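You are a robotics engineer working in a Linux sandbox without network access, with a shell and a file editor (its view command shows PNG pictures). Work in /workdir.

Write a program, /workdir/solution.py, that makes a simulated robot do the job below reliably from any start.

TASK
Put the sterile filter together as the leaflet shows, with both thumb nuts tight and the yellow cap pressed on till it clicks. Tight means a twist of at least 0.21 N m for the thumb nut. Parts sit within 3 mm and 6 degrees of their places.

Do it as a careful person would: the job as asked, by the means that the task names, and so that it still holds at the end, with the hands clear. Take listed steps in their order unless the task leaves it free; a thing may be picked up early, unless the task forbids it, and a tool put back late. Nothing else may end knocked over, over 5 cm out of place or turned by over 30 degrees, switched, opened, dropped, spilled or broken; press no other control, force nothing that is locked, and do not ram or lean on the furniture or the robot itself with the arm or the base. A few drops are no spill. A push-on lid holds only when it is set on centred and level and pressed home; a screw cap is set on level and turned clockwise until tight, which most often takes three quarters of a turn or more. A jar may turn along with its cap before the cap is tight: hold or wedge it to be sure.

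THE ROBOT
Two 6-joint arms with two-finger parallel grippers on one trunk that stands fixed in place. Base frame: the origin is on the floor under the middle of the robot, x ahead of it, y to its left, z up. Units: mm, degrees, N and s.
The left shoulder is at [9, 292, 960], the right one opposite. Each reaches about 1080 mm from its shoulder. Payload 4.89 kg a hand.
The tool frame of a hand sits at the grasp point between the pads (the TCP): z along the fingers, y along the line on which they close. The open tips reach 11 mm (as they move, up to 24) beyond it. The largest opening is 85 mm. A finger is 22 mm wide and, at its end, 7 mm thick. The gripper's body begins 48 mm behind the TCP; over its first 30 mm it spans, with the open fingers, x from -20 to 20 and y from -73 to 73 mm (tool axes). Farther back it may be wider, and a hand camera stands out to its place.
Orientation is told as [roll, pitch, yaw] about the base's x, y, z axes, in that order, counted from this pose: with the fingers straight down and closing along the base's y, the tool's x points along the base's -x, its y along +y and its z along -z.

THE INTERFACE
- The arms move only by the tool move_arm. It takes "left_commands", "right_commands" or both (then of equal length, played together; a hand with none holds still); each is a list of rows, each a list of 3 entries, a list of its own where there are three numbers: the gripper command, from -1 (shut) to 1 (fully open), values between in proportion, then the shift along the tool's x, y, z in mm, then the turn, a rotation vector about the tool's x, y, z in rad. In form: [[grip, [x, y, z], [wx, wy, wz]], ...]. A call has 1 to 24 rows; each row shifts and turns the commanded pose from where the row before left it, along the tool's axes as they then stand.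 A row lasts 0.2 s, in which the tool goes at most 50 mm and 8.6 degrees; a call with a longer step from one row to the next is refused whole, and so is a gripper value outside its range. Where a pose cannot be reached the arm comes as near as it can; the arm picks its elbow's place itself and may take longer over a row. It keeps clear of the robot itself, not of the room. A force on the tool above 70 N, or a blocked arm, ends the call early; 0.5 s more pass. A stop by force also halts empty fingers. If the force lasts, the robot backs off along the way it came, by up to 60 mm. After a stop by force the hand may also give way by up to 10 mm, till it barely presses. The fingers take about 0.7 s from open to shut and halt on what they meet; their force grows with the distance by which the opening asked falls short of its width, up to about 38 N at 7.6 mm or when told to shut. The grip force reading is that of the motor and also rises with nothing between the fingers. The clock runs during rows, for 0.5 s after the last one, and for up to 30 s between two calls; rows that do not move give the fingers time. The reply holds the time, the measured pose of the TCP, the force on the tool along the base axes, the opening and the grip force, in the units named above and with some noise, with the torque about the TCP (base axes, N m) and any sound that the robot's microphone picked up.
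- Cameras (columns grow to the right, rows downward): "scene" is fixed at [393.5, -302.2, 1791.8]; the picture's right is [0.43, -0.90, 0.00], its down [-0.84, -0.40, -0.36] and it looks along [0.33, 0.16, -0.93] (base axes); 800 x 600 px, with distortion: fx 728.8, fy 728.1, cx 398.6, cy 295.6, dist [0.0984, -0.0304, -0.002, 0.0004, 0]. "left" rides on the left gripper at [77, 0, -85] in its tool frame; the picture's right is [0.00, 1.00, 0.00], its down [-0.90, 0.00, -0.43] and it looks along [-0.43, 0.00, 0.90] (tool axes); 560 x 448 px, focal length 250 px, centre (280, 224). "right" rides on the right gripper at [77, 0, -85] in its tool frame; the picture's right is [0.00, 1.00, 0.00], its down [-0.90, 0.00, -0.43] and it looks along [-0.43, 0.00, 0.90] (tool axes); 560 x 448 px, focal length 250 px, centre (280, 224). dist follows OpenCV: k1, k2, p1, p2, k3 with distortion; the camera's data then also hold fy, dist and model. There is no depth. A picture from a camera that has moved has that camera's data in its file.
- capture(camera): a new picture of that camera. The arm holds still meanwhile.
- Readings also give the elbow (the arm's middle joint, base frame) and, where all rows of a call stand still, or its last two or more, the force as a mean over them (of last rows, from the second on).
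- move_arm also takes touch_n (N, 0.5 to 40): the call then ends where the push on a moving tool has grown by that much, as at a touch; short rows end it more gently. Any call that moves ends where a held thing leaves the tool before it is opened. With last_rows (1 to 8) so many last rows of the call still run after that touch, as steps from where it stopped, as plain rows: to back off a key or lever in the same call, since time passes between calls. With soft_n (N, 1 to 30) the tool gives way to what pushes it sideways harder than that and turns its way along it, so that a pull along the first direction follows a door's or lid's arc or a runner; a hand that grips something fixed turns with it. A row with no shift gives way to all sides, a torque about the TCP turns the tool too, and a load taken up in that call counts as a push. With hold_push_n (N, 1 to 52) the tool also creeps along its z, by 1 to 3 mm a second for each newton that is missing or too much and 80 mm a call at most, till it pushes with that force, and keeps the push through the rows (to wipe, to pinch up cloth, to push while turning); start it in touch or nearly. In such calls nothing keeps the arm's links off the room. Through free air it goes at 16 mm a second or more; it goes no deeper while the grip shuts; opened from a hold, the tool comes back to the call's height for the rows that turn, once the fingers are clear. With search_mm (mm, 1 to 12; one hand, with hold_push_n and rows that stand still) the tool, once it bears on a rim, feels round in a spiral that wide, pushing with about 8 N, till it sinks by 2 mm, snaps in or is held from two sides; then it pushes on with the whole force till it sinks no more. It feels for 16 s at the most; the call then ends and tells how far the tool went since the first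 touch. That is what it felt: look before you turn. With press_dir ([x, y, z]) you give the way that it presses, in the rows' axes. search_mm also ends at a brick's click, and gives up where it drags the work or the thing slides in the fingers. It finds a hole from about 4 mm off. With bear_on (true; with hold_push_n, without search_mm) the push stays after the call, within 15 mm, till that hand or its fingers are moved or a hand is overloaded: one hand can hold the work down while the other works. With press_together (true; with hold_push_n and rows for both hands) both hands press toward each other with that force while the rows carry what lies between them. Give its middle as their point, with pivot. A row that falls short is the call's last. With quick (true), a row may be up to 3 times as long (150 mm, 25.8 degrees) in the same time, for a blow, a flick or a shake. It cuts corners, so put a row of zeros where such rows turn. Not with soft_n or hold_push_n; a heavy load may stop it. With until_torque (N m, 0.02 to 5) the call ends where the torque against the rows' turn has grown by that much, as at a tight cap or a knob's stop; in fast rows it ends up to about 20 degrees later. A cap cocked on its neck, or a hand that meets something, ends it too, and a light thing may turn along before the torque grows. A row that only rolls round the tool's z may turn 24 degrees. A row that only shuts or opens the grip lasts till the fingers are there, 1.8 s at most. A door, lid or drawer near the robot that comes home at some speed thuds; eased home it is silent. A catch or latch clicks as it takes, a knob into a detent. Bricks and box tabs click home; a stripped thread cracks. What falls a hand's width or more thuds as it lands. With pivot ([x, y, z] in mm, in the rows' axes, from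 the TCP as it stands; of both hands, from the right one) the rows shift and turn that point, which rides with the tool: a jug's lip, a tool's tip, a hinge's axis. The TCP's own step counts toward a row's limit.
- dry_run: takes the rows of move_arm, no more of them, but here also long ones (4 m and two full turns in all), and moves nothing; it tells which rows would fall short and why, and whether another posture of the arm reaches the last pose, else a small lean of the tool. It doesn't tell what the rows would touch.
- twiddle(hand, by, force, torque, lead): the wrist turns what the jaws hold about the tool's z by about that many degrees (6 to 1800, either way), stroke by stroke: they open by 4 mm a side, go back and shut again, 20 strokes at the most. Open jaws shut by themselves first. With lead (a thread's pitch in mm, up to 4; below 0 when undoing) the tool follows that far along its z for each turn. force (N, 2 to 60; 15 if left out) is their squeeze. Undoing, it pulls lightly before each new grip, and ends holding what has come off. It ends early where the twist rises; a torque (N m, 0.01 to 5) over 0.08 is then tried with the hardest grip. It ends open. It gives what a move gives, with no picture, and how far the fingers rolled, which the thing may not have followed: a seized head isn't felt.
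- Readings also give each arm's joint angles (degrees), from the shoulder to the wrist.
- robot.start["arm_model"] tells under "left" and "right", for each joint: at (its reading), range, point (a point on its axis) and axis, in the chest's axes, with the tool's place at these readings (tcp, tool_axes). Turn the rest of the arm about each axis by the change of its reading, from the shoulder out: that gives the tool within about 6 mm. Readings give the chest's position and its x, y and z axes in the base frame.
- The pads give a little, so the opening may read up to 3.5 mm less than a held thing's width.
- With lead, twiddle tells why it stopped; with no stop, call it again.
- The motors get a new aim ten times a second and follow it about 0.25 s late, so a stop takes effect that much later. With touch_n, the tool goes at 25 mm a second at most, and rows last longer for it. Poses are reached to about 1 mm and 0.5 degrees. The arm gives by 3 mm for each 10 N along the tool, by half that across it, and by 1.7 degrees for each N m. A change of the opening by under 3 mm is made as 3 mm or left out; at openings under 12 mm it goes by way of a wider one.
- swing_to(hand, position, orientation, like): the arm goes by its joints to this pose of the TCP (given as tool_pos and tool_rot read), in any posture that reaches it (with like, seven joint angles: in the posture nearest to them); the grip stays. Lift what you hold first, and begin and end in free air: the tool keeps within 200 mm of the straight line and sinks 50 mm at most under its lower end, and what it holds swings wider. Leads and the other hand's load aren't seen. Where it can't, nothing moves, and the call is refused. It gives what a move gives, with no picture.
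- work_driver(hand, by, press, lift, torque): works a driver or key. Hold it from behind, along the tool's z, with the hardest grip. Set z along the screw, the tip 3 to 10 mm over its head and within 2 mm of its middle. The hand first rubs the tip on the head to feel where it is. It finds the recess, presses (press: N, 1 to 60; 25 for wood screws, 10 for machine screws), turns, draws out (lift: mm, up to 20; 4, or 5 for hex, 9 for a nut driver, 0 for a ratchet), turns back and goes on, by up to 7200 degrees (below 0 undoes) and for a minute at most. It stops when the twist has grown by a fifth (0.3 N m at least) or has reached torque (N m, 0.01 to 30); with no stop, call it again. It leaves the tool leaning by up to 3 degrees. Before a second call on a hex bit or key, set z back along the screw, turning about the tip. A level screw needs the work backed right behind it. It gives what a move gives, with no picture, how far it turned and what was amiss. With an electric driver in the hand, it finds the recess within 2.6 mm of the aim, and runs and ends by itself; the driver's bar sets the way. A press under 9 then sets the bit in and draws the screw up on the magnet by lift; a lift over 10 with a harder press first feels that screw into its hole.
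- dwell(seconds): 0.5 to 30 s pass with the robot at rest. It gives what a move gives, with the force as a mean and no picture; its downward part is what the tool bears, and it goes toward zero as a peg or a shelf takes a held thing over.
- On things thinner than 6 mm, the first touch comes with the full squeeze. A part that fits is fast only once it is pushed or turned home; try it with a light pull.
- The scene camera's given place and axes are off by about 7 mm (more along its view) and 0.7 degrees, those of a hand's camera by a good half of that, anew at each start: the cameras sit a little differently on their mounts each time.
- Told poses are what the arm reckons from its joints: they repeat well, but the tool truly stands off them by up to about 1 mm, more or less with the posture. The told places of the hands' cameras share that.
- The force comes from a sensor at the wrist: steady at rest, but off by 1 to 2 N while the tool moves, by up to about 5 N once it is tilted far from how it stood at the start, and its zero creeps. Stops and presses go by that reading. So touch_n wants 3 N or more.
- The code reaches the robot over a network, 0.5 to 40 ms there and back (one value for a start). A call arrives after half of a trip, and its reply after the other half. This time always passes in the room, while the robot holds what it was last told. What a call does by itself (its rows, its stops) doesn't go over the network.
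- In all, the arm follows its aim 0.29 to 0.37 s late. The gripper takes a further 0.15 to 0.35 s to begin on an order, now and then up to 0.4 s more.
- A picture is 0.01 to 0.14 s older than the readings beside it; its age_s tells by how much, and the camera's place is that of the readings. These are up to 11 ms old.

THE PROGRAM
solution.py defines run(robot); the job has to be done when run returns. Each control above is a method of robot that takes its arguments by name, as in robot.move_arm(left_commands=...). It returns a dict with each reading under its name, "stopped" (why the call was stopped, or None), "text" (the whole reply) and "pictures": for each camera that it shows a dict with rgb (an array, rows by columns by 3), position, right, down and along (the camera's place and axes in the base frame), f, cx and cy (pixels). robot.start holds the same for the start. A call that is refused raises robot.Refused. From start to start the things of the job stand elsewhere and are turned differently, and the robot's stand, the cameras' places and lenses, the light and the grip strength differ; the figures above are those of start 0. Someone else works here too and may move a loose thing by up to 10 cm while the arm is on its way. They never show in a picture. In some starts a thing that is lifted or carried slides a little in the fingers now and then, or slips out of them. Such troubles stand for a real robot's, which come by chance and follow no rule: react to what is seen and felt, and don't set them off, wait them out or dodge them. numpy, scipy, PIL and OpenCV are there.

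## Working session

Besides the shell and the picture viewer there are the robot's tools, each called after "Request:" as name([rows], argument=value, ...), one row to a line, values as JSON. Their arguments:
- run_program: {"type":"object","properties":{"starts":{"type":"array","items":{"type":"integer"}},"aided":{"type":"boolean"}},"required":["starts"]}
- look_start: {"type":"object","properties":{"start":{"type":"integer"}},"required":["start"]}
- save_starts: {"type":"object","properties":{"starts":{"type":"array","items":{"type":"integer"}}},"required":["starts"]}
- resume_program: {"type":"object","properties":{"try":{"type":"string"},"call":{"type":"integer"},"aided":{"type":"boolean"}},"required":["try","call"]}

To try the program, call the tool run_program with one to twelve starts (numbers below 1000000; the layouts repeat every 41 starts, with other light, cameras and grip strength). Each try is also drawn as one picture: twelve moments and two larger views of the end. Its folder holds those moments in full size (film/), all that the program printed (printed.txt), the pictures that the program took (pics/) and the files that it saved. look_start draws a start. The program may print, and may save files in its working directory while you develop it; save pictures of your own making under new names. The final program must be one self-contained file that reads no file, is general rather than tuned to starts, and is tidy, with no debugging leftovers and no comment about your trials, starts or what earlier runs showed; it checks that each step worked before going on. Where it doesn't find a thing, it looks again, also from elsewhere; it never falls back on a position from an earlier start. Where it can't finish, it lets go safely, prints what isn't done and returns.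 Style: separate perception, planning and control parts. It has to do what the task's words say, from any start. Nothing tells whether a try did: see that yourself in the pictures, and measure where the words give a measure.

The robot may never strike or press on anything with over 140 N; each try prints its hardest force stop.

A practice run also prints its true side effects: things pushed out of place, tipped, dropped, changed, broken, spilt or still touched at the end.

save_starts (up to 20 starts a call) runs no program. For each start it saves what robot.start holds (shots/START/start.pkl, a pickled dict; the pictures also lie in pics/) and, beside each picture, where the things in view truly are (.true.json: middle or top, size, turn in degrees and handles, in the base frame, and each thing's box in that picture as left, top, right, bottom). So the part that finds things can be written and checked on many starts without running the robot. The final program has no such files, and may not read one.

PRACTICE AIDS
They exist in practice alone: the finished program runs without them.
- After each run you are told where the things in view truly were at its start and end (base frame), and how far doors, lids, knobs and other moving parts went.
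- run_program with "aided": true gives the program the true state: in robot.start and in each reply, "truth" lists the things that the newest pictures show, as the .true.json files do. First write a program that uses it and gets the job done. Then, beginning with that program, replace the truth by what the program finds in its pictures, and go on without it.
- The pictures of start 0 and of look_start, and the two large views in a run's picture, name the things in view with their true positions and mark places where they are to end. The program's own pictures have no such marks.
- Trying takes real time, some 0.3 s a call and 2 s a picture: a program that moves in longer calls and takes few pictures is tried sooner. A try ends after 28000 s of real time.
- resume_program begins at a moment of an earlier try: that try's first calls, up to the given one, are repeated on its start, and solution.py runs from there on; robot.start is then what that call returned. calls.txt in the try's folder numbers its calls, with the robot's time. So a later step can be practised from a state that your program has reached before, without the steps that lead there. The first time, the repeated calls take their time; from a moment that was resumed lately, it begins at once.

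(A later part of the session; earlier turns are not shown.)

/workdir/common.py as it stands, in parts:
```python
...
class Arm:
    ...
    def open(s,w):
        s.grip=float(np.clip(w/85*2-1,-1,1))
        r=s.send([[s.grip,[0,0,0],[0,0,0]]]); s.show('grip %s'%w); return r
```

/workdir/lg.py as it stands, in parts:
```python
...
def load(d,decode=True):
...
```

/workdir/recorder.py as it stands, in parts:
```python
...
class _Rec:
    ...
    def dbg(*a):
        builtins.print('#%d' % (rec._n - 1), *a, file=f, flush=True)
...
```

```bash
cd /workdir && sed -n 260,480p src/g_job.py; cat dev.py ed.py dl.sh sh.py tr.py
```

```text
class Job(Handler):
    """The steps of the leaflet."""

    in_doubt = False    # whether a trouble may have disturbed what is already fitted

    def draw_base_near(self):
        """Slides the base toward the robot until the right hand can stand over both studs."""
        world, hand = self.world, self.right
        for _ in range(MOST_TRIES):
            if studs_in_reach(world.base.frame, spare=1.5 if world.parts[0].fitted else 6):
                return
            for part in world.parts:
                if part.frame is None:
                    self.find(part)
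            shift, blockers = plan_base_shift(world)
            if blockers:
                self.fetch(blockers[0], keep_off=np.linalg.norm(shift) + 35)
                continue
            grasp = self.approach(world.base, partial(plan_grasp, pitches=range(-30, 31, 3)))
            if grasp is None:
                break
            if self.close_in(grasp):
                with suppress(Trouble):
                    hand.move(shifted(grasp.aim, shift), 4.0, touch_n=25)
                gone = (hand.aim - grasp.aim)[:3] * (1, 1, 0)
                world.move_filter(Frame(gone) @ world.base.frame)
                hand.grip(grasp.opening)
                hand.move(shifted(grasp.before, gone), 20.0)
            self.locate_filter()
        raise Hopeless("the base cannot be brought within reach")

    def bring_over_seat(self):
        """Lifts the load and carries it to just above its seat, watching how it sits in the fingers."""
        world, hand, load = self.world, self.right, self.load
        kind = load.part.kind
        gripped, well_seen = measure_held(hand.look(), kind, load.frame)
        self.lift()
        seating, way = plan_carry(world, load.part, load.frame, hand.aim)
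        dbg("way", np.array([hand.aim] + way + seating.entry[1::2]).round().astype(int).tolist())
        for stretch, way_back, most_slide in ((way, seating.entry[:1], 2), (seating.entry, seating.entry[::-1], HOVER)):
            self.follow(hand, stretch)
            view = hand.look()
            load.frame, borne_out = measure_held(view, kind, gripped)
            if well_seen and not borne_out:
                self.follow(hand, [shifted(aim, 25 * UP) for aim in way_back[1:]])
                self.give_up_load()
                raise Trouble(f"the {kind.name} is not seen as it was gripped")
            make_up = view.tool.axes @ (gripped.origin - load.frame.origin)
            if displacement(kind, gripped, load.frame) > most_slide:
                self.follow(hand, shifted(way_back, make_up))
                raise Trouble(f"the {kind.name} has slid in the fingers")
        if world.filter_has_moved(view, (view.tool @ load.frame).outer(load.part.shape()[0])):
            self.follow(hand, way_back)
            raise Trouble("the filter has been moved")
        if np.linalg.norm(make_up) > 1.5:
            seating.aim = shifted(seating.aim, make_up)
        hand.settle(np.r_[seating.aim[:2], seating.entry[-1][2:]], load.frame.origin)
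        return seating

    def place(self):
        """Sets the load on its seat."""
        hand, part = self.right, self.load.part
        seating = self.bring_over_seat()
        hand.move(shifted(seating.aim, -4 * UP), 1.2, touch_n=5)
        dbg("seat", part.kind.name, hand.aim - seating.aim, hand.reading("force"))
        lowest = hand.aim[2]
        for _ in range(2):
            if lowest - seating.aim[2] > 1.5:
                hand.feel_round(8)
                lowest = min(lowest, hand.aim[2])
                dbg("felt", hand.aim - seating.aim, hand.reply["stopped"])
                hand.move(np.r_[seating.aim[:2], hand.aim[2] + 0.5, seating.aim[3:]], 0.8, touch_n=5)
                dbg("centred", hand.aim - seating.aim, hand.reply["stopped"], hand.reading("force"))
        if lowest - seating.aim[2] > 2.8:
            self.follow(hand, seating.entry[::-1])
            raise Trouble(f"the {part.kind.name} does not go onto its seat")
        part.frame, part.fitted = self.world.seat(part) @ Frame(SEAT_TRAVEL.get(part.kind, 0) * UP), True
        self.let_go(self.load.grasp.hold.width + RELEASE_PLAY, seating.away)

    def inspect(self, part):
        """Checks from two sides that a part is on its seat. Returns how far it has yet to go down."""
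        world, views = self.world, self.locate_filter(part)
        frame, borne_out = fit_pose(views, part.kind, [part.frame] * 8, world.solids(part), 3.0, faces=(1,))
        world.note_pose(part, frame)
        if not (borne_out and part.fitted):
            part.frame, part.fitted, part.tumbled = None, False, True
            raise Trouble(f"the {part.kind.name} is not seen on its seat")
        return part.frame.origin[2] - world.seat(part).origin[2]

    def tighten(self, nut):
        """Screws down a nut that sits on its stud."""
        world, hand = self.world, self.use("right")
        aim = plan_fastening(world, nut, HOLDS[NUT][0].height - PAD_DEPTH + 1, NUT.width)
        home = aim[2] - (nut.frame.origin - world.seat(nut).origin)[2]
        hand.grip(NUT.width + 16)
        self.travel(hand, over_studs(world, aim))
        tight = False
        if not hand.move(aim, 5.0, touch_n=7):
            for degrees, torque in [(900, NUT_TORQUE)] * 3 + [(150, LEAST_NUT_TORQUE)]:
                hand.settle(np.r_[aim[:2], max(hand.aim[2], home), aim[3:]], tolerance=0.4)
                tight = hand.twiddle(degrees, torque)
                dbg("twiddle", hand.reply["stopped"], hand.reply.get("fingers rolled"), hand.aim - aim)
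                if tight:
                    break
        hand.move(over_studs(world, np.r_[hand.aim[:4], 0]), 20.0)
        if self.inspect(nut) > 3:
            self.loosen(nut)
            raise Trouble("the thumb nut has not gone down its thread")
        if not tight:
            raise Trouble("the thumb nut is not tight")

    def loosen(self, nut):
        """Backs a nut off its thread, so that it can be started again."""
        world, hand = self.world, self.right
        aim = plan_fastening(world, nut, HOLDS[NUT][0].height - PAD_DEPTH + 1, NUT.width)
        engaged = world.height + THREAD_START - nut.frame.origin[2]
        self.travel(hand, over_studs(world, aim))
        if not hand.move(aim, 5.0, touch_n=7):
            hand.twiddle(-360 * (engaged / THREAD_PITCH + 1), 2 * NUT_TORQUE)
            hand.grip(NUT.width + 16)
        hand.move(over_studs(world, np.r_[hand.aim[:4], 0]), 20.0)
        self.inspect(nut)

    def press(self, cap):
        """Presses the cap home with the shut fingertips."""
        world, hand = self.world, self.use("right")
        aim = plan_fastening(world, cap, CAP.height, 0)
        hand.grip(0)
        self.travel(hand, over_studs(world, aim))
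        for force in (26, 38):
            hand.settle(shifted(aim, 6 * UP), tolerance=0.5)
            hand.move(shifted(aim, -18 * UP), 0.8, touch_n=force)
            dbg("press", hand.aim - aim, hand.reading("force"), hand.sounds)
            if "snap" in hand.sounds:
                break
        hand.move(over_studs(world, aim), 20.0)
        hand.grip(85)
        self.inspect(cap)
        if "snap" not in hand.sounds:
            raise Trouble("the cap has not clicked")

    def fit(self, part):
        """Does the leaflet's step for a part, from wherever the part is."""
        for _ in range(MOST_TRIES):
            self.draw_base_near()
            if part.frame is None:
                self.find(part)
            if part.fitted:
                break
            if part.tumbled:
                self.fetch(part)
            elif self.in_doubt:
                self.review_step_before(part)
            elif self.take(part, plan_grasp):
                self.right.sounds = ""
                self.place()
                self.inspect(part)
            else:
                self.fetch(part)
        if not part.fitted:
            raise Trouble(f"the {part.kind.name} could not be stood within reach")
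        if part.kind is NUT:
            self.tighten(part)
        elif part.kind is CAP:
            self.press(part)

    def review_step_before(self, part):
        """Makes sure that a trouble with this part has not unseated the one before it."""
        for earlier in self.world.parts[:self.world.parts.index(part)][-1:]:
            if earlier.fitted:
                self.inspect(earlier)
            else:
                self.fit(earlier)
        self.in_doubt = False

    def persist(self, step):
        """Does a step, and after a trouble frees the hand, looks where the filter is and tries again."""
        dropped = False
        for attempt in range(MOST_TRIES):
            try:
                if dropped:
                    self.note_drop()
                elif self.load:
                    self.set_down()
                if attempt and self.right.camera.calibrated:
                    self.locate_filter()
                return step()
            except Trouble as trouble:
                print("Trying again:", trouble)
                dropped, self.in_doubt = isinstance(trouble, Dropped), True
        raise Hopeless("a step has failed again and again")

    def withdraw(self):
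        """Puts down what is held and takes both hands out of the way."""
        with suppress(Trouble):
            if self.load:
                self.set_down()
        with suppress(Trouble):
            if self.load:
                self.give_up_load()
        for hand in self.hands.values():
            with suppress(Trouble):
                self.park(hand)


def run(robot):
    job = Job(robot)
    to_do = list(job.world.parts)
    first_nut = to_do[ORDER.index(NUT)]
    to_do.insert(ORDER.index(CAP), first_nut)   # it is tried once more when the second one is tight
    try:
        job.persist(job.survey)
        while to_do:
            job.persist(partial(job.fit, to_do[0]))
            del to_do[0]
        print("The filter is assembled.")
    except Hopeless as reason:
        print(f"Stopped because {reason}. Not done:", ", ".join(part.kind.name for part in dict.fromkeys(to_do)))
    if job.world.low is not None:
        job.withdraw()
import glob,sys,pickle
sys.path.insert(0,'/workdir')
for f in sorted(glob.glob('/workdir/src/*.py')): exec(compile(open(f).read(),f,'exec'))
import lg
from mont import montage
np.set_printoptions(precision=2,suppress=True,linewidth=200)
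def old_views(d,cal=True):
    cam=Camera(); L=pickle.load(open(f'/workdir/runs/{d}/log.pkl','rb'))
    if cal: cam.error=np.load('/workdir/tmp/cal1.npy')[3:]; cam.calibrated=True
    for l in L:
        if 'right_tool_pos' not in l[2]:
            p=l[1]; R=np.array([p['right'],p['down'],p['along']]).T@CAMERA_AXES.T; l[2]['right_tool_pos']=p['position']-R@CAMERA_PLACE; l[2]['right_width']=85
    return [(l[0],View(cam,l[1],l[2]['right_tool_pos'],l[2]['right_width']),l[3] if len(l)>3 else None) for l in L]
def log_views(d):
    cams={'left':Camera(),'right':Camera()}; out=[]; T={}
    for n,c,p,last,t in lg.shots(d):
        v=View(cams[c],p,last[c+'_tool_pos'],last[c+'_width']); v.n=n; v.side=c; v.truth=t; out.append(v)
        for q in t or []: T[(q['name'],tuple(q.get('centre',[0])))]=q
    return out,list(T.values())
SURVEYS=sorted(glob.glob('/workdir/runs/009*')+glob.glob('/workdir/runs/010*'))
NAMES={BASE:'filter base',DISC:'porous support disc',RING:'membrane ring',BARREL:'filter barrel',SEAL:'stepped seal',PLATE:'head plate',NUT:'thumb nut',CAP:'inlet cap'}
def grey(a,lo=0,hi=1): return np.repeat((np.clip((a-lo)/(hi-lo),0,1)*255).astype(np.uint8)[...,None],3,2)
def edge(v,m):
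    im=(255*(v.rgb/255.)**0.6).astype(np.uint8); e=cv2.morphologyEx(m,cv2.MORPH_GRADIENT,np.ones((2,2)))>0; im[e]=(255,0,255); return im
def draw(v,kind,frame,size=120,z=4,hidden=()):
    pts,_=outline(kind,frame.inner(v.eye().origin)); uv=v.project(frame.outer(pts)); c=((uv.min(0)+uv.max(0))/2).round()
    M=np.array([[z,0,size*z/2-c[0]*z],[0,z,size*z/2-c[1]*z]],float); im=cv2.warpAffine((255*(v.rgb/255.)**0.7).astype(np.uint8),M,(int(size*z),int(size*z)),flags=cv2.INTER_CUBIC)
    ok=sample(v.clear(hidden),uv)>.99
    for p,o in zip(uv,ok): cv2.circle(im,tuple((M@[*p,1]).round().astype(int)),1,(255,0,255) if o else (0,255,255),-1)
    return im
def fit_dims(kind,groups,iters=10):
    """groups: list of [frame, [(view,hidden)...]]; frames and RIMS are fitted together"""
    free=(0,1) if kind.is_round else (0,1,5); moves=np.eye(6)[list(free)]; nf=len(free)
    D=np.array(RIMS[kind],float); D0=D.copy(); nd=D.size
    lay=[[(v,cv2.GaussianBlur(v.contrast(kind.colour),(0,0),0.7),v.clear(h)) for v,h in g[1]] for g in groups]
    for it in range(iters):
        win=3 if it<3 else 1.5; A=[];b=[];w=[]
        for gi,g in enumerate(groups):
            for l in lay[gi]:
                v=l[0]; RIMS[kind]=D; sl,off,wt,seen=edge_offsets(*l,kind,g[0],moves,win); e=g[0].inner(v.eye().origin)
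                p,n=outline(kind,e); px=v.project(g[0].outer(p)); al=v.project(g[0].outer(p+0.1*np.cross(UP,n)))-px; al/=np.linalg.norm(al,axis=1,keepdims=True); out=al[:,::-1]*(-1,1)
                J=np.zeros((len(p),nd+nf*len(groups))); J[:,nd+gi*nf:nd+gi*nf+nf]=sl
                for j in range(nd):
                    E=D.copy(); E.flat[j]+=0.1; RIMS[kind]=E; J[:,j]=((v.project(g[0].outer(outline(kind,e)[0]))-px)*out).sum(1)/0.1
                A.append(J); b.append(off); w.append(wt/(1+(2*off/win)**2))
        A,b,w=map(np.concatenate,(A,b,w)); N=A.T@(A*w[:,None]); N+=np.eye(len(N))*0.3; x=np.linalg.solve(N,A.T@(w*b))*1.3
        D+=x[:nd].reshape(D.shape)
        for gi,g in enumerate(groups): g[0]=g[0].nudged(x[nd+gi*nf:nd+gi*nf+nf]@moves)
    RIMS[kind]=D; print(kind.name,sum(len(g[1]) for g in groups),D.round(2).tolist(),'+-',np.sqrt(np.diag(np.linalg.inv(N)))[:nd]*0.3,'rms %.2f'%np.sqrt((w*b*b).sum()/w.sum()),groups[0][0].origin)
def world_n(n):
    lo,lp,ly,ps=pickle.load(open('/workdir/tmp/worlds.pkl','rb'))[n]; w=World(); w.low=lo; w.high=lo+(480,800); w.leaflet=Frame.upright(*lp,ly)
    for p,(o,y) in zip([w.base]+w.parts,ps): p.frame=Frame.upright(*o,y)
    return w
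def why(sp,side,aim,body):
    arm,ok=arm_balls(side,aim[None]); B=np.r_[arm[0],np.c_[tool_frame(aim).outer(body[:,:3]),body[:,3]]]
    G=np.array([(f@np.c_[B[:,:3],np.ones(len(B))].T).max(0)-B[:,3] for f in sp.faces]); o=np.argsort(G.min(1))[:3]
    return ok[0],[(int(i),int(G[i].argmin()),round(float(G[i].min()),1),B[G[i].argmin()].round().tolist()) for i in o]
dbg=print
class Run:
    def __init__(s,d):
        s.d=d if '/' in d else sorted(glob.glob(f'/workdir/runs/*{d}'))[-1]; s.log=lg.load(s.d,False); s.st={}
        with open(s.d+'/state.pkl','rb') as f:
            while True:
                try: e=pickle.load(f); s.st[e['n']]=e
                except Exception: break
        s.ns=sorted(s.st)
    def view(s,n,final=False):
        e=s.st[n]; c=Camera(); ee=[q for q in s.st.values() if q['side']==e['side']][-1] if final else e
        c.error,c.calibrated,c.table_hue=ee['err'],ee['cal'],e['hue']; p=dict(s.log[n][3]['pictures'][e['side']]); p['rgb']=cv2.imdecode(p['rgb'],1)
        return View(c,p,e['tcp'],e['w'])
    def world(s,n):
        e=s.st[n]; w=World(); F=lambda f:f and Frame(*f); w.height,w.low,w.high,w.leaflet=e['height'],e['low'],e['high'],F(e['leaflet'])
        for p,(f,fit) in zip([w.base]+w.parts,e['parts']): p.frame,p.fitted=F(f),fit
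        w.load=e['load'] and (([w.base]+w.parts)[e['load'][0]],F(e['load'][1])); return w
    def truth(s,n,kind): return [q for q in s.log[n][3].get('truth') or [] if q['name']==NAMES[kind]]
def gam(v): return (255*(v.rgb/255.)**.7).astype(np.uint8)

import glob
def F(f): return glob.glob('/workdir/src/'+f+'*.py')[0]
def sub(f,a,b,n=1):
    f=F(f); s=open(f).read(); assert a in s,(f,a); assert n==0 or s.count(a)==1,(s.count(a),a); open(f,'w').write(s.replace(a,b))
def cut(f,a,b,new=''):
    f=F(f); s=open(f).read(); i=s.index(a); j=s.index(b,i) if b else len(s); open(f,'w').write(s[:i]+new+s[j:]); return s[i:j]
#!/bin/sh
awk -v a=$2 -v b=$3 '{n=substr($1,2)+0} n>=a && n<=b' /workdir/runs/$1/dbg.txt | cut -c1-${4:-170}
import sys,lg,glob,numpy as np
d=sorted(glob.glob('/workdir/runs/*'+sys.argv[1]))[-1]; L=lg.load(d,False)
for e in L[int(sys.argv[2]):int(sys.argv[3])+1]:
    n,name,kw,r=e[:4]
    if name=='capture': print(n,'capture',kw['camera']); continue
    s='left' if 'left_commands' in kw else 'right'; rows=kw.get(s+'_commands') or []
    print(n,name[:4],s[0],len(rows),'g%.0f'%((rows[0][0]+1)*42.5) if rows else '',{k:v for k,v in kw.items() if 'commands' not in k} or '','t%.1f'%r['time'],r[s+'_tool_pos'],r[s+'_tool_rot'],r[s+'_force'],'w',r[s+'_width'],r[s+'_grasp_force'],(r['stopped'] or '')[11:75],r.get('heard') or '')
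import sys; sys.path.insert(0,'/workdir'); import lg
L=lg.load('/workdir/runs/'+sys.argv[1],False); last={}
for e in L[int(sys.argv[2]):int(sys.argv[3])+1]:
    for q in e[3].get('truth') or []:
        if any(k in q['name'] for k in sys.argv[4:]) and 'centre' in q:
            v=(q['centre'],q['yaw'],q['tilt'])
            if v not in last.setdefault(q['name'],[]): print(e[0],q['name'],*v); last[q['name']].append(v)
```

```bash
cd /workdir && ls runs | tail -14; ./dl.sh 027_start170 445 560 200; python3 tr.py 027_start170 440 900 plate
```

```text
026_start148
026_start149
026_start150
026_start151
026_start152
026_start164
026_start165
026_start167
027_start168
027_start170
027_start175
027_start177
027_start180
027_start183
#446 gripped right [ 673.15 -282.52  759.64   77.82    0.  ] 0.0 55.9 25.0
#447 pose head plate 1 [ 672.86 -282.61  742.58] [ 0.01 -0.01  1.  ] 0.99 1.00 True
#447 held head plate [0.12 0.11 1.09] True
#448 way [[673, -282, 778, 78, 0], [705, -289, 778, 92, 0], [705, -289, 918, 92, 0], [806, -258, 918, 92, 0]]
#450 pose head plate 1 [ 704.45 -289.23  760.63] [-0.  0.  1.] 1.00 1.00 True
#450 held head plate [-0.28 -0.01 -0.05] True
#453 Trying again: SABOTAGE head plate 0.64
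#459 filter [ 805.74 -257.48] 92.11 1.00 0.74 [0.12 0.1  0.11]
#481 filter [ 805.98 -257.83] 92.17 1.00 0.70 [0.14 0.09 0.1 ]
#493 blob head plate [ 696.   -204.    747.67] 0.58
#493 blob head plate [ 640.   -248.    753.67] 0.54
#493 blob head plate [ 748.   -228.    897.67] 0.23
#505 pose head plate 5 [ 662.64 -234.74  759.3 ] [-0.34  0.5   0.8 ] 0.91 0.98 True
#505 noted head plate [  31.07  143.95 -108.38] 16.8 -0.4 False True
#510 gripped right [ 653.26 -220.83  791.88  -56.04  -18.  ] 36.944533872231474 0.0 19.8
#512 Trying again: the head plate could not be gripped
#516 filter [ 806.03 -258.24] 92.20 1.00 0.69 [0.11 0.1  0.1 ]
#538 filter [ 805.95 -257.74] 92.17 1.00 0.70 [0.14 0.09 0.1 ]
#550 blob head plate [ 700.   -204.    747.67] 0.58
#550 blob head plate [ 640.   -248.    753.67] 0.54
#550 blob head plate [ 748.   -228.    897.67] 0.23
440 head plate [674.0, -284.0, 754.0] -102.0 0
446 head plate [673.0, -284.0, 754.0] -102.0 0
448 head plate [673.0, -284.0, 772.0] -102.0 0
449 head plate [705.0, -291.0, 772.0] -88.0 1
451 head plate [706.0, -291.0, 913.0] -88.0 0
452 head plate [769.0, -271.0, 912.0] -88.0 0
453 head plate [666.0, -240.0, 753.0] -146.0 143
```

```bash
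cd /workdir && ls runs/027_start170; cat sab2.py; cat recorder.py
```

```text
calls.txt
dbg.txt
film
film.png
log.pkl
pics
printed.txt
solution.py
state.pkl


_fo = Handler.follow; _done = set(); _rng = []
def _follow(job, hand, way):
    if job.load and len(way) == 4 and way[1][2] > way[0][2] + 25 and (way[1][:2] == way[0][:2]).all() and id(job.load.part) not in _done:
        _done.add(id(job.load.part))
        if not _rng: _rng.append(np.random.default_rng(int(hand.robot.start['pictures']['scene']['rgb'].sum())))
        share = _rng[0].uniform(0.0, 1.0)
        if job.load.part.kind in (PLATE, BARREL) and _rng[0].random() < SKIP: return _fo(job, hand, way)
        _fo(job, hand, way[:2] + [way[1] + share * (way[2] - way[1])]); hand.grip(hand.opening + 8)
        raise Dropped("SABOTAGE %s %.2f" % (job.load.part.kind.name, share))
    _fo(job, hand, way)
Handler.follow = _follow
SKIP = 0.3
_pe = Job.persist
def _persist(job, step):
    try: _pe(job, step)
    except Hopeless as e:
        if not job.world.plate.fitted: raise
        print("HOPELESS", e)
Job.persist = _persist


# ---- development only: records every call ----
import pickle as _pk, time as _tm
class _Rec:
    def __init__(s, robot):
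        s._r = robot; s.start = robot.start; s.Refused = robot.Refused; s._f = open('log.pkl', 'wb'); s._n = 0
        s._put('start', {}, robot.start)
    def _put(s, name, kw, r):
        r = dict(r)
        r['pictures'] = {k: dict(v, rgb=cv2.imencode('.png', v['rgb'], [cv2.IMWRITE_PNG_COMPRESSION, 1])[1]) for k, v in r.get('pictures', {}).items()}
        _pk.dump((s._n, name, kw, r, _tm.time()), s._f); s._f.flush(); s._n += 1
    def __getattr__(s, name):
        f = getattr(s._r, name)
        def call(**kw):
            r = f(**kw); s._put(name, kw, r); return r
        return call
_run = run
def run(robot):
    rec = _Rec(robot)
    import builtins, traceback
    np.set_printoptions(precision=2, suppress=True, linewidth=250)
    f = open('dbg.txt', 'w')
    def dbg(*a):
        builtins.print('#%d' % (rec._n - 1), *a, file=f, flush=True)
    def both(*a):
        dbg(*a); builtins.print('#%d' % (rec._n - 1), *a)
    globals()['dbg'] = dbg; globals()['print'] = both
    look = Hand.look; st = open('state.pkl', 'wb'); init = Job.__init__; jobs = []
    def init2(s, r): init(s, r); jobs.append(s)
    def look2(h):
        v = look(h); w = jobs[0].world; ld = jobs[0].load; fr = lambda f: f and (f.origin.copy(), f.axes.copy())
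        _pk.dump(dict(n=rec._n - 1, side=h.side, err=h.camera.error, cal=h.camera.calibrated, hue=h.camera.table_hue, tcp=v.tool.origin, w=v.opening, height=w.height, low=w.low, high=w.high, leaflet=fr(w.leaflet),
                      parts=[(fr(p.frame), p.fitted) for p in [w.base] + w.parts], load=ld and (([w.base] + w.parts).index(ld.part), fr(ld.frame))), st); st.flush()
        return v
    Hand.look = look2; Job.__init__ = init2
    try: _run(rec)
    except Exception: dbg(traceback.format_exc()); raise
```

```bash
cd /workdir && echo 168; ./dl.sh 027_start168 965 1020 200; python3 tr.py 027_start168 965 1020 cap base; echo 175; ./dl.sh 027_start175 320 370 200; python3 tr.py 027_start175 320 370 seal base; echo 177; ./dl.sh 027_start177 280 450 200; python3 tr.py 027_start177 280 450 barrel plate base
```

```text
168
#965 gripped right [ 798.97 -500.48  768.07    0.      0.  ] 0.0 19.5 36.1
#966 pose cap 1 [ 798.96 -500.06  748.85] [-0.  0.  1.] 0.54 1.00 True
#966 held cap [ 0.01  0.01 -0.17] True
#967 way [[799, -500, 786, 0, 0], [884, -503, 786, 0, 0], [935, -376, 786, 15, 0], [935, -376, 932, 15, 0], [862, -288, 932, 15, 0]]
#970 pose cap 1 [ 934.92 -375.47  766.76] [-0.  0.  1.] 0.47 1.00 True
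#970 held cap [ 0.   -0.    0.23] True
#973 Trying again: SABOTAGE cap 0.23
#979 filter [ 862.35 -288.68] 84.93 1.00 0.43 [0.18 0.12 0.14]
#982 filter [ 862.38 -288.68] 84.97 1.00 0.43 [0.18 0.12 0.14]
#994 blob cap [ 916.   -356.    754.99] 0.48
#994 blob cap [ 892.   -332.    898.99] 0.41
#994 blob cap [ 904.   -344.    826.99] 0.28
#1008 pose cap 5 [ 917.97 -356.2   749.3 ] [ 0.02 -0.04  1.  ] 0.53 1.00 True
#1008 pose cap 5 [ 918.02 -356.2   749.35] [ 0.02 -0.04  1.  ] 0.53 1.00 True
#1008 noted cap [ -62.7   -61.53 -138.65] 0.4 -0.0 False False
#1013 filter [ 862.28 -288.76] 84.86 1.00 0.49 [0.15 0.12 0.13]
#1013 pose thumb nut 2 [ 866.97 -229.23  880.34] [0.03 0.04 1.  ] 0.76 1.00 True
#1013 noted thumb nut [ 0.07  0.46 -0.66] 0.8 131.6 True False
#1013 HOPELESS the cap lies where no hand can grip it
#1013 The filter is assembled.
965 filter base [863.0, -289.0, 813.0] -95.0 0
965 inlet cap [799.0, -500.0, 749.0] 157.0 0
967 inlet cap [799.0, -500.0, 767.0] 157.0 0
968 inlet cap [884.0, -503.0, 766.0] 157.0 0
969 inlet cap [935.0, -376.0, 767.0] 172.0 0
971 inlet cap [935.0, -376.0, 913.0] 172.0 0
972 inlet cap [918.0, -356.0, 913.0] 172.0 0
973 inlet cap [918.0, -356.0, 749.0] 173.0 0
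990 retaining cap [440.0, 245.0, 747.0] 90.0 0
175
#321 gripped right [ 693.69 -398.36  764.23    0.      0.  ] 0.0 51.5 25.1
#322 pose seal 1 [ 693.69 -398.61  746.44] [0. 0. 1.] 0.80 1.00 True
#322 held seal [-0.    0.    0.26] True
#323 way [[693, -398, 782, 0, 0], [674, -298, 782, -14, 0], [674, -298, 888, -14, 0], [766, -183, 888, -14, 0]]
#325 pose seal 1 [ 674.81 -298.64  763.8 ] [-0.  0.  1.] 0.76 1.00 True
#325 held seal [-0.  -0.   0.1] True
#328 Trying again: SABOTAGE seal 0.64
#334 filter [ 766.21 -183.31] 96.34 0.91 0.70 [0.13 0.1  0.11]
#337 filter [ 766.39 -183.46] 96.29 0.91 0.70 [0.13 0.09 0.1 ]
#349 blob seal [ 732.   -224.    790.33] 0.61
#349 blob seal [ 752.   -232.    898.33] 0.36
#363 pose seal 5 [ 739.65 -224.95  775.62] [-0.28 -0.66  0.7 ] 0.63 0.87 True
#363 pose seal 5 [ 739.69 -224.95  775.65] [-0.28 -0.66  0.7 ] 0.68 0.93 True
#363 noted seal [-42.68  33.52 -81.77] 19.3 12.4 False True
#363 Stopped because the seal lies where no hand can grip it. Not done: seal, head plate, thumb nut, thumb nut, cap
320 filter base [767.0, -183.0, 813.0] -84.0 0
320 stepped seal [694.0, -398.0, 747.0] 172.0 0
321 stepped seal [693.0, -398.0, 747.0] 171.0 1
323 stepped seal [693.0, -398.0, 765.0] 171.0 1
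324 stepped seal [675.0, -298.0, 765.0] 158.0 1
326 stepped seal [674.0, -297.0, 871.0] 158.0 1
327 stepped seal [733.0, -224.0, 871.0] 158.0 1
328 stepped seal [740.0, -224.0, 776.0] 156.0 45
177
#281 filter [ 776.91 -206.5 ] 86.82 1.00 0.77 [0.12 0.09 0.09]
#284 filter [ 776.85 -206.41] 86.82 1.00 0.77 [0.12 0.09 0.09]
#296 blob barrel [724.   -68.   767.07] 0.62
#296 blob barrel [ 728.   -116.    833.07] 0.28
#296 blob barrel [ 720.   -168.    881.07] 0.24
#307 pose barrel 5 [721.75 -77.62 767.97] [ 0.44  0.9  -0.02] 0.55 0.54 True
#307 pose barrel 5 [721.76 -77.61 768.  ] [ 0.44  0.9  -0.02] 0.55 0.55 True
#307 noted barrel [150.89  51.47 -84.51] 28.0 -0.5 False True
#313 gripped right [ 725.5   -69.97  778.52 -116.02  -42.  ] 90.91252982928286 55.6 32.6
#329 pose barrel 5 [737.03 -46.71 767.51] [0.   0.01 1.  ] 0.80 0.85 True
#329 pose barrel 5 [737.09 -46.64 767.43] [-0.    0.01  1.  ] 0.80 0.85 True
#329 noted barrel [157.53  48.58 -57.14] 0.2 -0.4 False False
#333 filter [ 776.9  -207.18] 86.71 1.00 0.72 [0.11 0.09 0.1 ]
#333 pose membrane ring 2 [ 777.28 -207.26  795.8 ] [-0.05  0.03  1.  ] 0.70 1.00 True
#333 noted membrane ring [ 0.16 -0.01  0.71] 1.7 47.0 True False
#337 take barrel right [737.07 -46.43 780.54   0.     0.  ] 74 [737.07 -46.43] [737.43 -46.83]
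#339 gripped right [737.43 -46.83 780.54   0.     0.  ] 0.0 55.6 40.8
#340 pose barrel 1 [737.43 -47.06 767.97] [-0. -0.  1.] 0.60 0.84 True
#340 held barrel [ 0.   0.  -0.2] True
#341 way [[738, -47, 798, 0, 0], [693, -113, 798, 47, 0], [693, -113, 861, 47, 0], [777, -207, 861, 47, 0]]
#343 pose barrel 1 [ 693.4  -113.45  785.16] [-0.  0.  1.] 0.64 0.90 True
#343 held barrel [ 0.   -0.   -0.39] True
#345 Trying again: stopped in row 4 (right hand): the held thing left the tool; the commanded pose is now the measured one
#351 filter [ 776.99 -206.54] 86.77 0.91 0.75 [0.1 0.1 0.1]
#354 filter [ 776.89 -206.76] 86.82 0.93 0.75 [0.1 0.1 0.1]
#366 blob barrel [ 700.   -188.    749.07] 1.10
#366 blob barrel [ 720.   -192.    821.07] 0.23
#378 pose barrel 5 [ 678.63 -197.79  755.94] [-0.7  -0.6   0.39] 0.22 0.77 False
#378 pose barrel 5 [ 674.49 -198.05  761.88] [ 0.81  0.49 -0.32] 0.22 0.83 False
#391 pose barrel 5 [ 694.14 -190.13  794.02] [ 0.75  0.61 -0.26] 0.21 0.74 False
#391 pose barrel 5 [ 688.37 -192.57  781.68] [-0.71 -0.57  0.41] 0.23 0.70 False
#403 pose barrel 5 [ 768.18 -206.26  812.51] [-0.79  0.01  0.61] 0.23 0.68 False
#403 pose barrel 5 [ 768.21 -206.26  812.34] [-0.79  0.01  0.61] 0.23 0.68 False
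#408 blob barrel [ 700.   -192.    749.07] 1.34
#408 blob barrel [ 720.   -192.    821.07] 0.23
#422 pose barrel 5 [ 669.28 -195.63  732.35] [1.   0.01 0.05] 0.23 0.66 False
#422 pose barrel 5 [ 666.26 -196.92  747.62] [-1.    0.02 -0.05] 0.27 0.34 False
#435 pose barrel 5 [ 702.51 -176.14  799.71] [ 0.79  0.61 -0.06] 0.20 0.75 False
#435 pose barrel 5 [ 700.4  -175.43  798.  ] [ 0.76  0.64 -0.09] 0.20 0.74 False
#447 pose barrel 5 [ 779.   -212.67  775.68] [ 0.08 -0.25 -0.96] 0.43 0.64 True
#447 pose barrel 5 [ 776.34 -205.41  765.18] [-0.03  0.11  0.99] 0.38 0.83 True
#447 Stopped because the barrel is not to be found. Not done: barrel, seal, head plate, thumb nut, thumb nut, cap
280 filter base [778.0, -207.0, 813.0] -93.0 0
280 filter barrel [722.0, -77.0, 768.0] 154.0 90
280 head plate [668.0, -219.0, 754.0] -91.0 0
314 filter barrel [722.0, -78.0, 786.0] 154.0 90
315 filter barrel [737.0, -46.0, 785.0] 54.0 1
316 filter barrel [737.0, -47.0, 768.0] 54.0 0
317 filter barrel [737.0, -47.0, 767.0] 54.0 0
341 filter barrel [737.0, -47.0, 785.0] 54.0 0
342 filter barrel [693.0, -114.0, 784.0] 101.0 0
344 filter barrel [692.0, -113.0, 848.0] 101.0 0
345 filter barrel [685.0, -188.0, 778.0] -142.0 91
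346 filter barrel [684.0, -189.0, 778.0] -139.0 91
346 head plate [668.0, -220.0, 754.0] -91.0 0
```

```bash
cd /workdir && echo 180; ./dl.sh 027_start180 730 1180 200; python3 tr.py 027_start180 730 1180 cap base; echo 183; ./dl.sh 027_start183 435 560 200; python3 tr.py 027_start183 435 560 nut base
```

```text
180
#730 pose cap 1 [ 788.61 -351.06  748.74] [ 0. -0.  1.] 0.53 1.00 True
#730 held cap [ 0.03  0.   -0.2 ] True
#731 way [[788, -351, 786, 20, 0], [900, -394, 836, 20, 0], [878, -117, 836, -10, 0], [878, -117, 786, -10, 0], [878, -117, 931, -10, 0], [812, -210, 931, -10, 0]]
#735 pose cap 1 [ 877.29 -116.76  766.35] [-0.01 -0.    1.  ] 0.52 1.00 True
#735 held cap [ 0.    0.02 -0.04] True
#738 Trying again: SABOTAGE cap 0.55
#744 filter [ 811.74 -209.84] 100.08 1.00 0.43 [0.18 0.12 0.14]
#747 filter [ 811.72 -209.97] 99.94 1.00 0.43 [0.18 0.12 0.14]
#759 blob cap [ 856.  -196.   868.9] 0.39
#759 blob cap [ 864.  -184.   826.9] 0.38
#759 blob cap [ 880.  -168.   766.9] 0.30
#770 pose cap 5 [ 848.1  -190.03  873.97] [-0.87 -0.1   0.48] 0.23 0.00 False
#770 pose cap 5 [ 848.07 -190.    873.94] [-0.87 -0.11  0.48] 0.23 0.00 False
#782 pose cap 5 [ 860.37 -182.34  804.76] [ 0.78  0.6  -0.16] 0.15 0.04 False
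#782 pose cap 5 [ 860.   -181.91  803.98] [ 0.78  0.61 -0.15] 0.15 0.05 False
#795 pose cap 5 [ 882.61 -154.51  749.39] [ 0.11 -0.01  0.99] 0.37 0.99 True
#795 pose cap 5 [ 882.86 -154.53  749.42] [ 0.01 -0.04  1.  ] 0.38 1.00 True
#795 noted cap [  41.95  -79.71 -138.48] 0.4 0.1 False False
#800 filter [ 811.62 -210.16] 99.95 1.00 0.49 [0.15 0.12 0.13]
#800 pose thumb nut 2 [ 800.73 -151.82  879.95] [0.03 0.05 1.  ] 0.76 1.00 True
#800 noted thumb nut [-0.3   0.31 -0.97] 0.9 131.2 True False
#804 take cap right [ 876.94 -144.41  767.32  -60.    -42.  ] 28 [ 882.99 -154.89] None
#830 Trying again: the cap could not be gripped
#835 filter [ 811.73 -210.31] 99.91 1.00 0.43 [0.18 0.12 0.14]
#838 filter [ 811.68 -210.19] 99.86 1.00 0.43 [0.18 0.12 0.14]
#850 blob cap [ 864.  -184.   832.9] 0.41
#850 blob cap [ 852.  -200.   886.9] 0.41
#850 blob cap [ 892.  -160.   748.9] 0.36
#861 pose cap 5 [ 871.33 -185.81  818.44] [ 0.85  0.51 -0.11] 0.12 0.22 False
#861 pose cap 5 [ 871.4  -185.77  818.46] [ 0.85  0.51 -0.11] 0.12 0.22 False
#873 pose cap 5 [ 849.33 -196.73  874.66] [-0.89 -0.    0.45] 0.26 0.01 False
#873 pose cap 5 [ 849.37 -196.68  874.64] [-0.89  0.02  0.46] 0.26 0.01 False
#888 pose cap 5 [ 882.54 -154.13  750.43] [-0.13  0.99  0.05] 0.43 1.00 True
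#888 pose cap 5 [ 882.55 -154.13  750.33] [-0.14  0.99  0.06] 0.43 1.00 True
#888 noted cap [  52.08  -79.72 -146.03] 10.0 -0.0 False True
#896 Trying again: the cap could not be gripped
#901 filter [ 812.01 -210.08] 99.92 1.00 0.44 [0.15 0.09 0.11]
#904 filter [ 812.04 -210.29] 99.89 1.00 0.44 [0.15 0.09 0.11]
#916 blob cap [ 864.  -188.   838.9] 0.34
#916 blob cap [ 856.  -200.   880.9] 0.31
#916 blob cap [ 880.  -168.   766.9] 0.29
#927 pose cap 5 [ 866.33 -190.01  829.43] [-0.96 -0.01 -0.27] 0.23 0.05 False
#927 pose cap 5 [ 866.39 -190.02  829.44] [-0.96 -0.01 -0.27] 0.23 0.05 False
#939 pose cap 5 [ 851.99 -211.98  874.86] [-0.89 -0.09  0.45] 0.23 0.03 False
#939 pose cap 5 [ 852.78 -215.67  874.09] [-0.89 -0.07  0.44] 0.24 0.03 False
#953 pose cap 5 [ 883.61 -154.61  750.36] [ 0.12 -0.99 -0.09] 0.40 1.00 True
#953 pose cap 5 [ 883.26 -154.32  749.47] [-0.1   0.99  0.04] 0.44 1.00 True
#953 noted cap [  51.88  -80.45 -147.07] 10.0 -0.8 False True
#960 Trying again: the cap could not be gripped
#965 filter [ 811.   -210.03] 100.55 1.00 0.44 [0.15 0.09 0.11]
#968 filter [ 811.05 -210.12] 100.60 1.00 0.43 [0.16 0.09 0.11]
#980 blob cap [ 856.  -196.   868.9] 0.38
#980 blob cap [ 864.  -184.   826.9] 0.37
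#980 blob cap [ 880.  -168.   766.9] 0.32
#991 pose cap 5 [ 848.28 -195.93  874.2 ] [-0.87 -0.06  0.49] 0.20 0.00 False
#991 pose cap 5 [ 848.38 -196.34  874.27] [-0.87 -0.05  0.49] 0.20 0.00 False
#1003 pose cap 5 [ 865.9  -186.98  815.32] [ 0.91  0.08 -0.41] 0.22 0.04 False
#1003 pose cap 5 [ 865.89 -187.08  815.35] [ 0.91  0.08 -0.41] 0.22 0.04 False
#1016 pose cap 5 [ 883.79 -154.33  752.81] [-0.07  0.99  0.11] 0.39 0.99 True
#1016 pose cap 5 [ 883.4  -154.17  749.71] [-0.1   0.99  0.04] 0.44 1.00 True
#1016 noted cap [  50.64  -82.13 -146.81] 10.0 -0.4 False True
#1023 Trying again: the cap could not be gripped
#1029 filter [ 810.85 -210.34] 100.53 1.00 0.44 [0.15 0.09 0.11]
#1032 filter [ 810.88 -210.13] 100.53 1.00 0.44 [0.15 0.09 0.11]
#1044 blob cap [ 864.  -184.   826.9] 0.34
#1044 blob cap [ 856.  -200.   880.9] 0.31
#1044 blob cap [ 880.  -168.   766.9] 0.27
#1055 pose cap 5 [ 857.39 -182.49  811.37] [ 0.34  0.83 -0.43] 0.13 0.03 False
#1055 pose cap 5 [ 859.66 -183.37  808.  ] [ 0.38  0.82 -0.43] 0.17 0.04 False
#1067 pose cap 5 [ 859.85 -212.77  877.98] [ 0.86  0.48 -0.17] 0.11 0.12 False
#1067 pose cap 5 [ 861.68 -215.34  875.95] [-0.85 -0.49  0.17] 0.12 0.13 False
#1080 pose cap 5 [ 883.37 -154.52  749.48] [ 0.02 -0.02  1.  ] 0.38 0.99 True
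#1080 pose cap 5 [ 883.44 -154.48  749.43] [ 0.01 -0.02  1.  ] 0.39 0.99 True
#1080 noted cap [  41.23  -81.54 -138.47] 0.2 0.3 False False
#1085 filter [ 810.72 -210.17] 100.62 1.00 0.49 [0.15 0.12 0.13]
#1085 pose thumb nut 2 [ 799.29 -151.85  879.93] [0.02 0.03 1.  ] 0.78 1.00 True
#1085 noted thumb nut [-0.4   0.28 -0.98] 0.5 131.5 True False
#1090 take cap right [ 876.57 -144.78  767.32  -55.    -42.  ] 28 [ 883.51 -154.69] None
#1116 Trying again: the cap could not be gripped
#1121 filter [ 810.63 -210.13] 100.60 1.00 0.43 [0.18 0.12 0.14]
#1124 filter [ 810.73 -210.15] 100.54 1.00 0.43 [0.18 0.12 0.14]
#1136 blob cap [ 860.  -188.   844.9] 0.40
#1136 blob cap [ 852.  -204.   898.9] 0.38
#1136 blob cap [ 884.  -164.   760.9] 0.35
#1147 pose cap 5 [ 848.83 -195.42  830.78] [ 0.83  0.52 -0.2 ] 0.17 0.04 False
#1147 pose cap 5 [ 848.84 -195.42  830.84] [ 0.83  0.52 -0.2 ] 0.17 0.04 False
#1159 pose cap 5 [ 847.2  -217.16  895.44] [ 0.85  0.49 -0.22] 0.16 0.03 False
#1159 pose cap 5 [ 847.2  -217.21  895.44] [ 0.85  0.48 -0.22] 0.16 0.03 False
#1174 pose cap 5 [ 883.59 -154.42  749.96] [ 0.14 -0.99 -0.09] 0.40 1.00 True
#1174 pose cap 5 [ 883.58 -154.39  749.63] [-0.11  0.99  0.02] 0.45 1.00 True
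#1174 noted cap [  50.48  -82.44 -147.11] 10.0 -0.3 False True
#1174 HOPELESS the cap lies where no hand can grip it
#1174 The filter is assembled.
730 filter base [813.0, -211.0, 813.0] -80.0 0
730 inlet cap [789.0, -351.0, 749.0] -112.0 0
731 inlet cap [788.0, -351.0, 767.0] -112.0 0
732 inlet cap [900.0, -394.0, 817.0] -112.0 0
733 inlet cap [878.0, -117.0, 818.0] -142.0 0
734 inlet cap [878.0, -117.0, 767.0] -142.0 0
736 inlet cap [878.0, -117.0, 913.0] -142.0 0
737 inlet cap [841.0, -169.0, 913.0] -142.0 0
738 inlet cap [883.0, -155.0, 750.0] 7.0 90
894 inlet cap [884.0, -155.0, 750.0] 7.0 90
961 filter base [812.0, -211.0, 813.0] -79.0 0
1100 retaining cap [390.0, 295.0, 747.0] 90.0 0
183
#435 gripped right [ 663.51 -450.01  767.68    0.      0.  ] 0.0 29.2 31.3
#436 pose thumb nut 1 [ 663.6  -450.62  748.5 ] [0. 0. 1.] 0.47 0.87 True
#436 held thumb nut [ 0.   -0.   -0.18] True
#437 way [[664, -450, 786, 0, 0], [801, -310, 786, -22, 0], [801, -310, 927, -22, 0], [772, -241, 927, -22, 0]]
#439 pose thumb nut 1 [ 801.13 -309.58  767.59] [-0.01 -0.01  1.  ] 0.51 0.94 True
#439 held thumb nut [-0.05  0.03  0.31] True
#442 Trying again: SABOTAGE thumb nut 0.10
#448 filter [ 764.16 -181.08] 97.78 1.00 0.43 [0.18 0.12 0.14]
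#451 filter [ 764.2  -181.01] 97.84 1.00 0.43 [0.18 0.12 0.14]
#474 pose thumb nut 5 [ 771.76 -237.76  871.46] [-0.22 -0.86  0.47] 0.15 0.00 False
#474 pose thumb nut 5 [ 771.78 -237.75  871.43] [-0.22 -0.86  0.47] 0.15 0.00 False
#479 blob thumb nut [800.   -88.   821.26] 0.26
#479 blob thumb nut [ 844.   -136.    749.26] 0.23
#479 blob thumb nut [ 812.   -112.    779.26] 0.22
#493 pose thumb nut 5 [ 824.95 -125.48  755.35] [ 1.    0.08 -0.05] 0.30 0.78 False
#493 pose thumb nut 5 [ 824.9  -125.45  755.44] [ 1.    0.08 -0.05] 0.30 0.78 False
#507 pose thumb nut 5 [812.17 -98.35 800.  ] [-0.93 -0.04  0.36] 0.08 0.25 False
#507 pose thumb nut 5 [ 814.97 -105.89  789.51] [-0.95  0.01  0.32] 0.13 0.31 False
#522 pose thumb nut 5 [ 824.62 -125.57  755.06] [ 1.    0.08 -0.05] 0.31 0.79 False
#522 pose thumb nut 5 [ 824.61 -125.6   754.96] [ 1.    0.08 -0.05] 0.31 0.79 False
#537 pose thumb nut 5 [ 825.87 -123.08  764.02] [1.   0.02 0.09] 0.17 0.54 False
#537 pose thumb nut 5 [ 825.97 -125.78  753.26] [0.99 0.1  0.08] 0.36 0.66 False
#551 pose thumb nut 5 [ 772.74 -244.4   872.19] [-0.3   0.85  0.44] 0.17 0.00 False
#551 pose thumb nut 5 [ 772.7  -244.42  872.21] [-0.3   0.84  0.44] 0.17 0.00 False
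#551 HOPELESS the thumb nut is not to be found
#555 filter [ 764.19 -181.18] 97.81 1.00 0.43 [0.18 0.12 0.14]
435 filter base [766.0, -181.0, 813.0] -82.0 0
435 thumb nut [664.0, -451.0, 748.0] 136.0 1
435 thumb nut [659.0, -579.0, 748.0] -2.0 0
437 thumb nut [664.0, -450.0, 766.0] 136.0 1
438 thumb nut [801.0, -310.0, 766.0] 114.0 1
440 thumb nut [802.0, -310.0, 907.0] 114.0 1
441 thumb nut [799.0, -303.0, 907.0] 114.0 1
442 thumb nut [830.0, -188.0, 755.0] -86.0 90
443 thumb nut [825.0, -126.0, 755.0] -86.0 90
459 star nut [360.0, 365.0, 748.0] 90.0 0
```

```bash
cd /workdir && cat lg.py; cat > tmp/t30.py <<'E'
import glob,re,sys,numpy as np
sys.path.insert(0,'/workdir'); import lg
NAMES={'support disc':'porous support disc','membrane ring':'membrane ring','barrel':'filter barrel','seal':'stepped seal','head plate':'head plate','thumb nut':'thumb nut','cap':'inlet cap'}
rows=[]
for d in sorted(glob.glob('/workdir/runs/02[1-7]*')):
    try: T=open(d+'/dbg.txt').read()
    except: continue
    L=lg.load(d,False)
    for m in re.finditer(r'#(\d+) pose ([a-z ]+) (\d) \[([^\]]*)\] \[([^\]]*)\] (\S+) (\S+) (\w+)',T):
        n=int(m[1]); k=m[2]; nv=int(m[3]); p=np.array(m[4].split(),float)
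        c=[q['centre'] for e in L[max(0,n-14):n+1] for q in e[3].get('truth') or [] if q['name']==NAMES[k] and 'centre' in q] if nv>2 else [q['centre'] for q in L[n][3].get('truth') or [] if q['name']==NAMES[k] and 'centre' in q]
        if not c: continue
        dist=np.linalg.norm(np.array(c)-p,axis=1).min()-(9 if k=='head plate' else 0)
        rows.append((k,nv,dist,float(m[6]),float(m[7]),d[-12:],n))
import pickle; pickle.dump(rows,open('/workdir/tmp/poses.pkl','wb'))
for k in NAMES:
    for lab,f in (('1',lambda v:v==1),('2',lambda v:v==2),('3+',lambda v:v>2)):
        g=[r for r in rows if r[0]==k and f(r[1]) and r[2]<4]; b=[r for r in rows if r[0]==k and f(r[1]) and r[2]>=4]
        print(k,lab,len(g),'good lowest',sorted((r[3],r[4]) for r in g)[:5],'| bad',len(b),sorted(((r[3],r[4],round(r[2])) for r in b if r[4]>0.4),reverse=True)[:8])
E
export OMP_NUM_THREADS=1 OPENBLAS_NUM_THREADS=1; time python3 tmp/t30.py
```

```text
import pickle,cv2,glob
def load(d,decode=True):
    out=[]
    with open(d+'/log.pkl','rb') as f:
        while True:
            try: e=pickle.load(f)
            except Exception: break
            if decode:
                for p in e[3]['pictures'].values(): p['rgb']=cv2.imdecode(p['rgb'],1)
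            out.append(e)
    return out
def shots(d):
    """(call number, camera, picture, last readings, truth)"""
    last=None
    for n,name,kw,r,t in load(d,False):
        if 'time' in r: last=r
        if name=='capture':
            for c,p in r['pictures'].items():
                p['rgb']=cv2.imdecode(p['rgb'],1); yield n,c,p,last,r.get('truth')
support disc 1 181 good lowest [(0.43, 0.96), (0.44, 0.87), (0.44, 1.0), (0.46, 0.99), (0.47, 0.89)] | bad 0 []
support disc 2 78 good lowest [(0.65, 0.99), (0.69, 1.0), (0.72, 1.0), (0.72, 1.0), (0.72, 1.0)] | bad 1 [(0.79, 1.0, 5)]
support disc 3+ 19 good lowest [(0.55, 0.97), (0.55, 1.0), (0.56, 0.86), (0.57, 0.94), (0.58, 0.91)] | bad 0 []
membrane ring 1 178 good lowest [(0.45, 0.83), (0.49, 1.0), (0.49, 1.0), (0.49, 1.0), (0.5, 1.0)] | bad 0 []
membrane ring 2 85 good lowest [(0.62, 1.0), (0.63, 1.0), (0.64, 1.0), (0.64, 1.0), (0.64, 1.0)] | bad 2 [(0.66, 1.0, 4)]
membrane ring 3+ 24 good lowest [(0.57, 1.0), (0.58, 1.0), (0.59, 1.0), (0.6, 1.0), (0.61, 1.0)] | bad 0 []
barrel 1 184 good lowest [(0.35, 0.83), (0.39, 0.87), (0.42, 0.84), (0.42, 0.85), (0.43, 0.84)] | bad 6 [(0.36, 0.78, 11), (0.33, 0.71, 14), (0.3, 0.73, 18), (0.3, 0.55, 16), (0.28, 0.64, 23), (0.05, 0.9, 29)]
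barrel 2 74 good lowest [(0.61, 1.0), (0.65, 1.0), (0.65, 1.0), (0.65, 1.0), (0.66, 1.0)] | bad 0 []
barrel 3+ 47 good lowest [(0.54, 0.48), (0.54, 0.48), (0.54, 0.57), (0.54, 0.57), (0.54, 0.57)] | bad 27 [(0.44, 0.61, 170), (0.43, 0.66, 140), (0.43, 0.64, 98), (0.39, 0.88, 137), (0.38, 0.83, 95), (0.33, 0.82, 225), (0.32, 0.67, 10), (0.27, 0.56, 176)]
seal 1 167 good lowest [(0.66, 1.0), (0.67, 1.0), (0.67, 1.0), (0.68, 1.0), (0.68, 1.0)] | bad 0 []
seal 2 77 good lowest [(0.73, 1.0), (0.74, 1.0), (0.75, 1.0), (0.75, 1.0), (0.75, 1.0)] | bad 0 []
seal 3+ 48 good lowest [(0.61, 0.98), (0.61, 0.98), (0.61, 0.99), (0.61, 0.99), (0.63, 0.87)] | bad 0 []
head plate 1 168 good lowest [(0.55, 1.0), (0.55, 1.0), (0.62, 1.0), (0.63, 1.0), (0.63, 1.0)] | bad 0 []
head plate 2 69 good lowest [(0.6, 1.0), (0.62, 1.0), (0.63, 1.0), (0.64, 1.0), (0.67, 1.0)] | bad 0 []
head plate 3+ 13 good lowest [(0.79, 0.9), (0.91, 0.98), (0.91, 0.98), (0.91, 0.98), (0.91, 0.98)] | bad 4 [(0.33, 0.44, 896), (0.26, 0.58, 890)]
thumb nut 1 311 good lowest [(0.47, 0.87), (0.47, 0.93), (0.48, 0.82), (0.48, 0.86), (0.48, 0.88)] | bad 0 []
thumb nut 2 328 good lowest [(0.6, 1.0), (0.62, 1.0), (0.62, 1.0), (0.62, 1.0), (0.63, 1.0)] | bad 0 []
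thumb nut 3+ 71 good lowest [(0.28, 0.77), (0.28, 0.77), (0.28, 0.78), (0.28, 0.79), (0.29, 0.77)] | bad 39 [(0.17, 0.54, 10), (0.12, 0.43, 13), (0.09, 0.57, 8)]
cap 1 146 good lowest [(0.38, 1.0), (0.41, 1.0), (0.41, 1.0), (0.41, 1.0), (0.42, 1.0)] | bad 0 []
cap 2 122 good lowest [(0.52, 1.0), (0.53, 1.0), (0.53, 1.0), (0.53, 1.0), (0.53, 1.0)] | bad 0 []
cap 3+ 28 good lowest [(0.37, 0.99), (0.38, 0.99), (0.38, 1.0), (0.39, 0.99), (0.39, 0.99)] | bad 28 []
real	0m2.708s
user	0m1.449s
sys	0m1.201s
```

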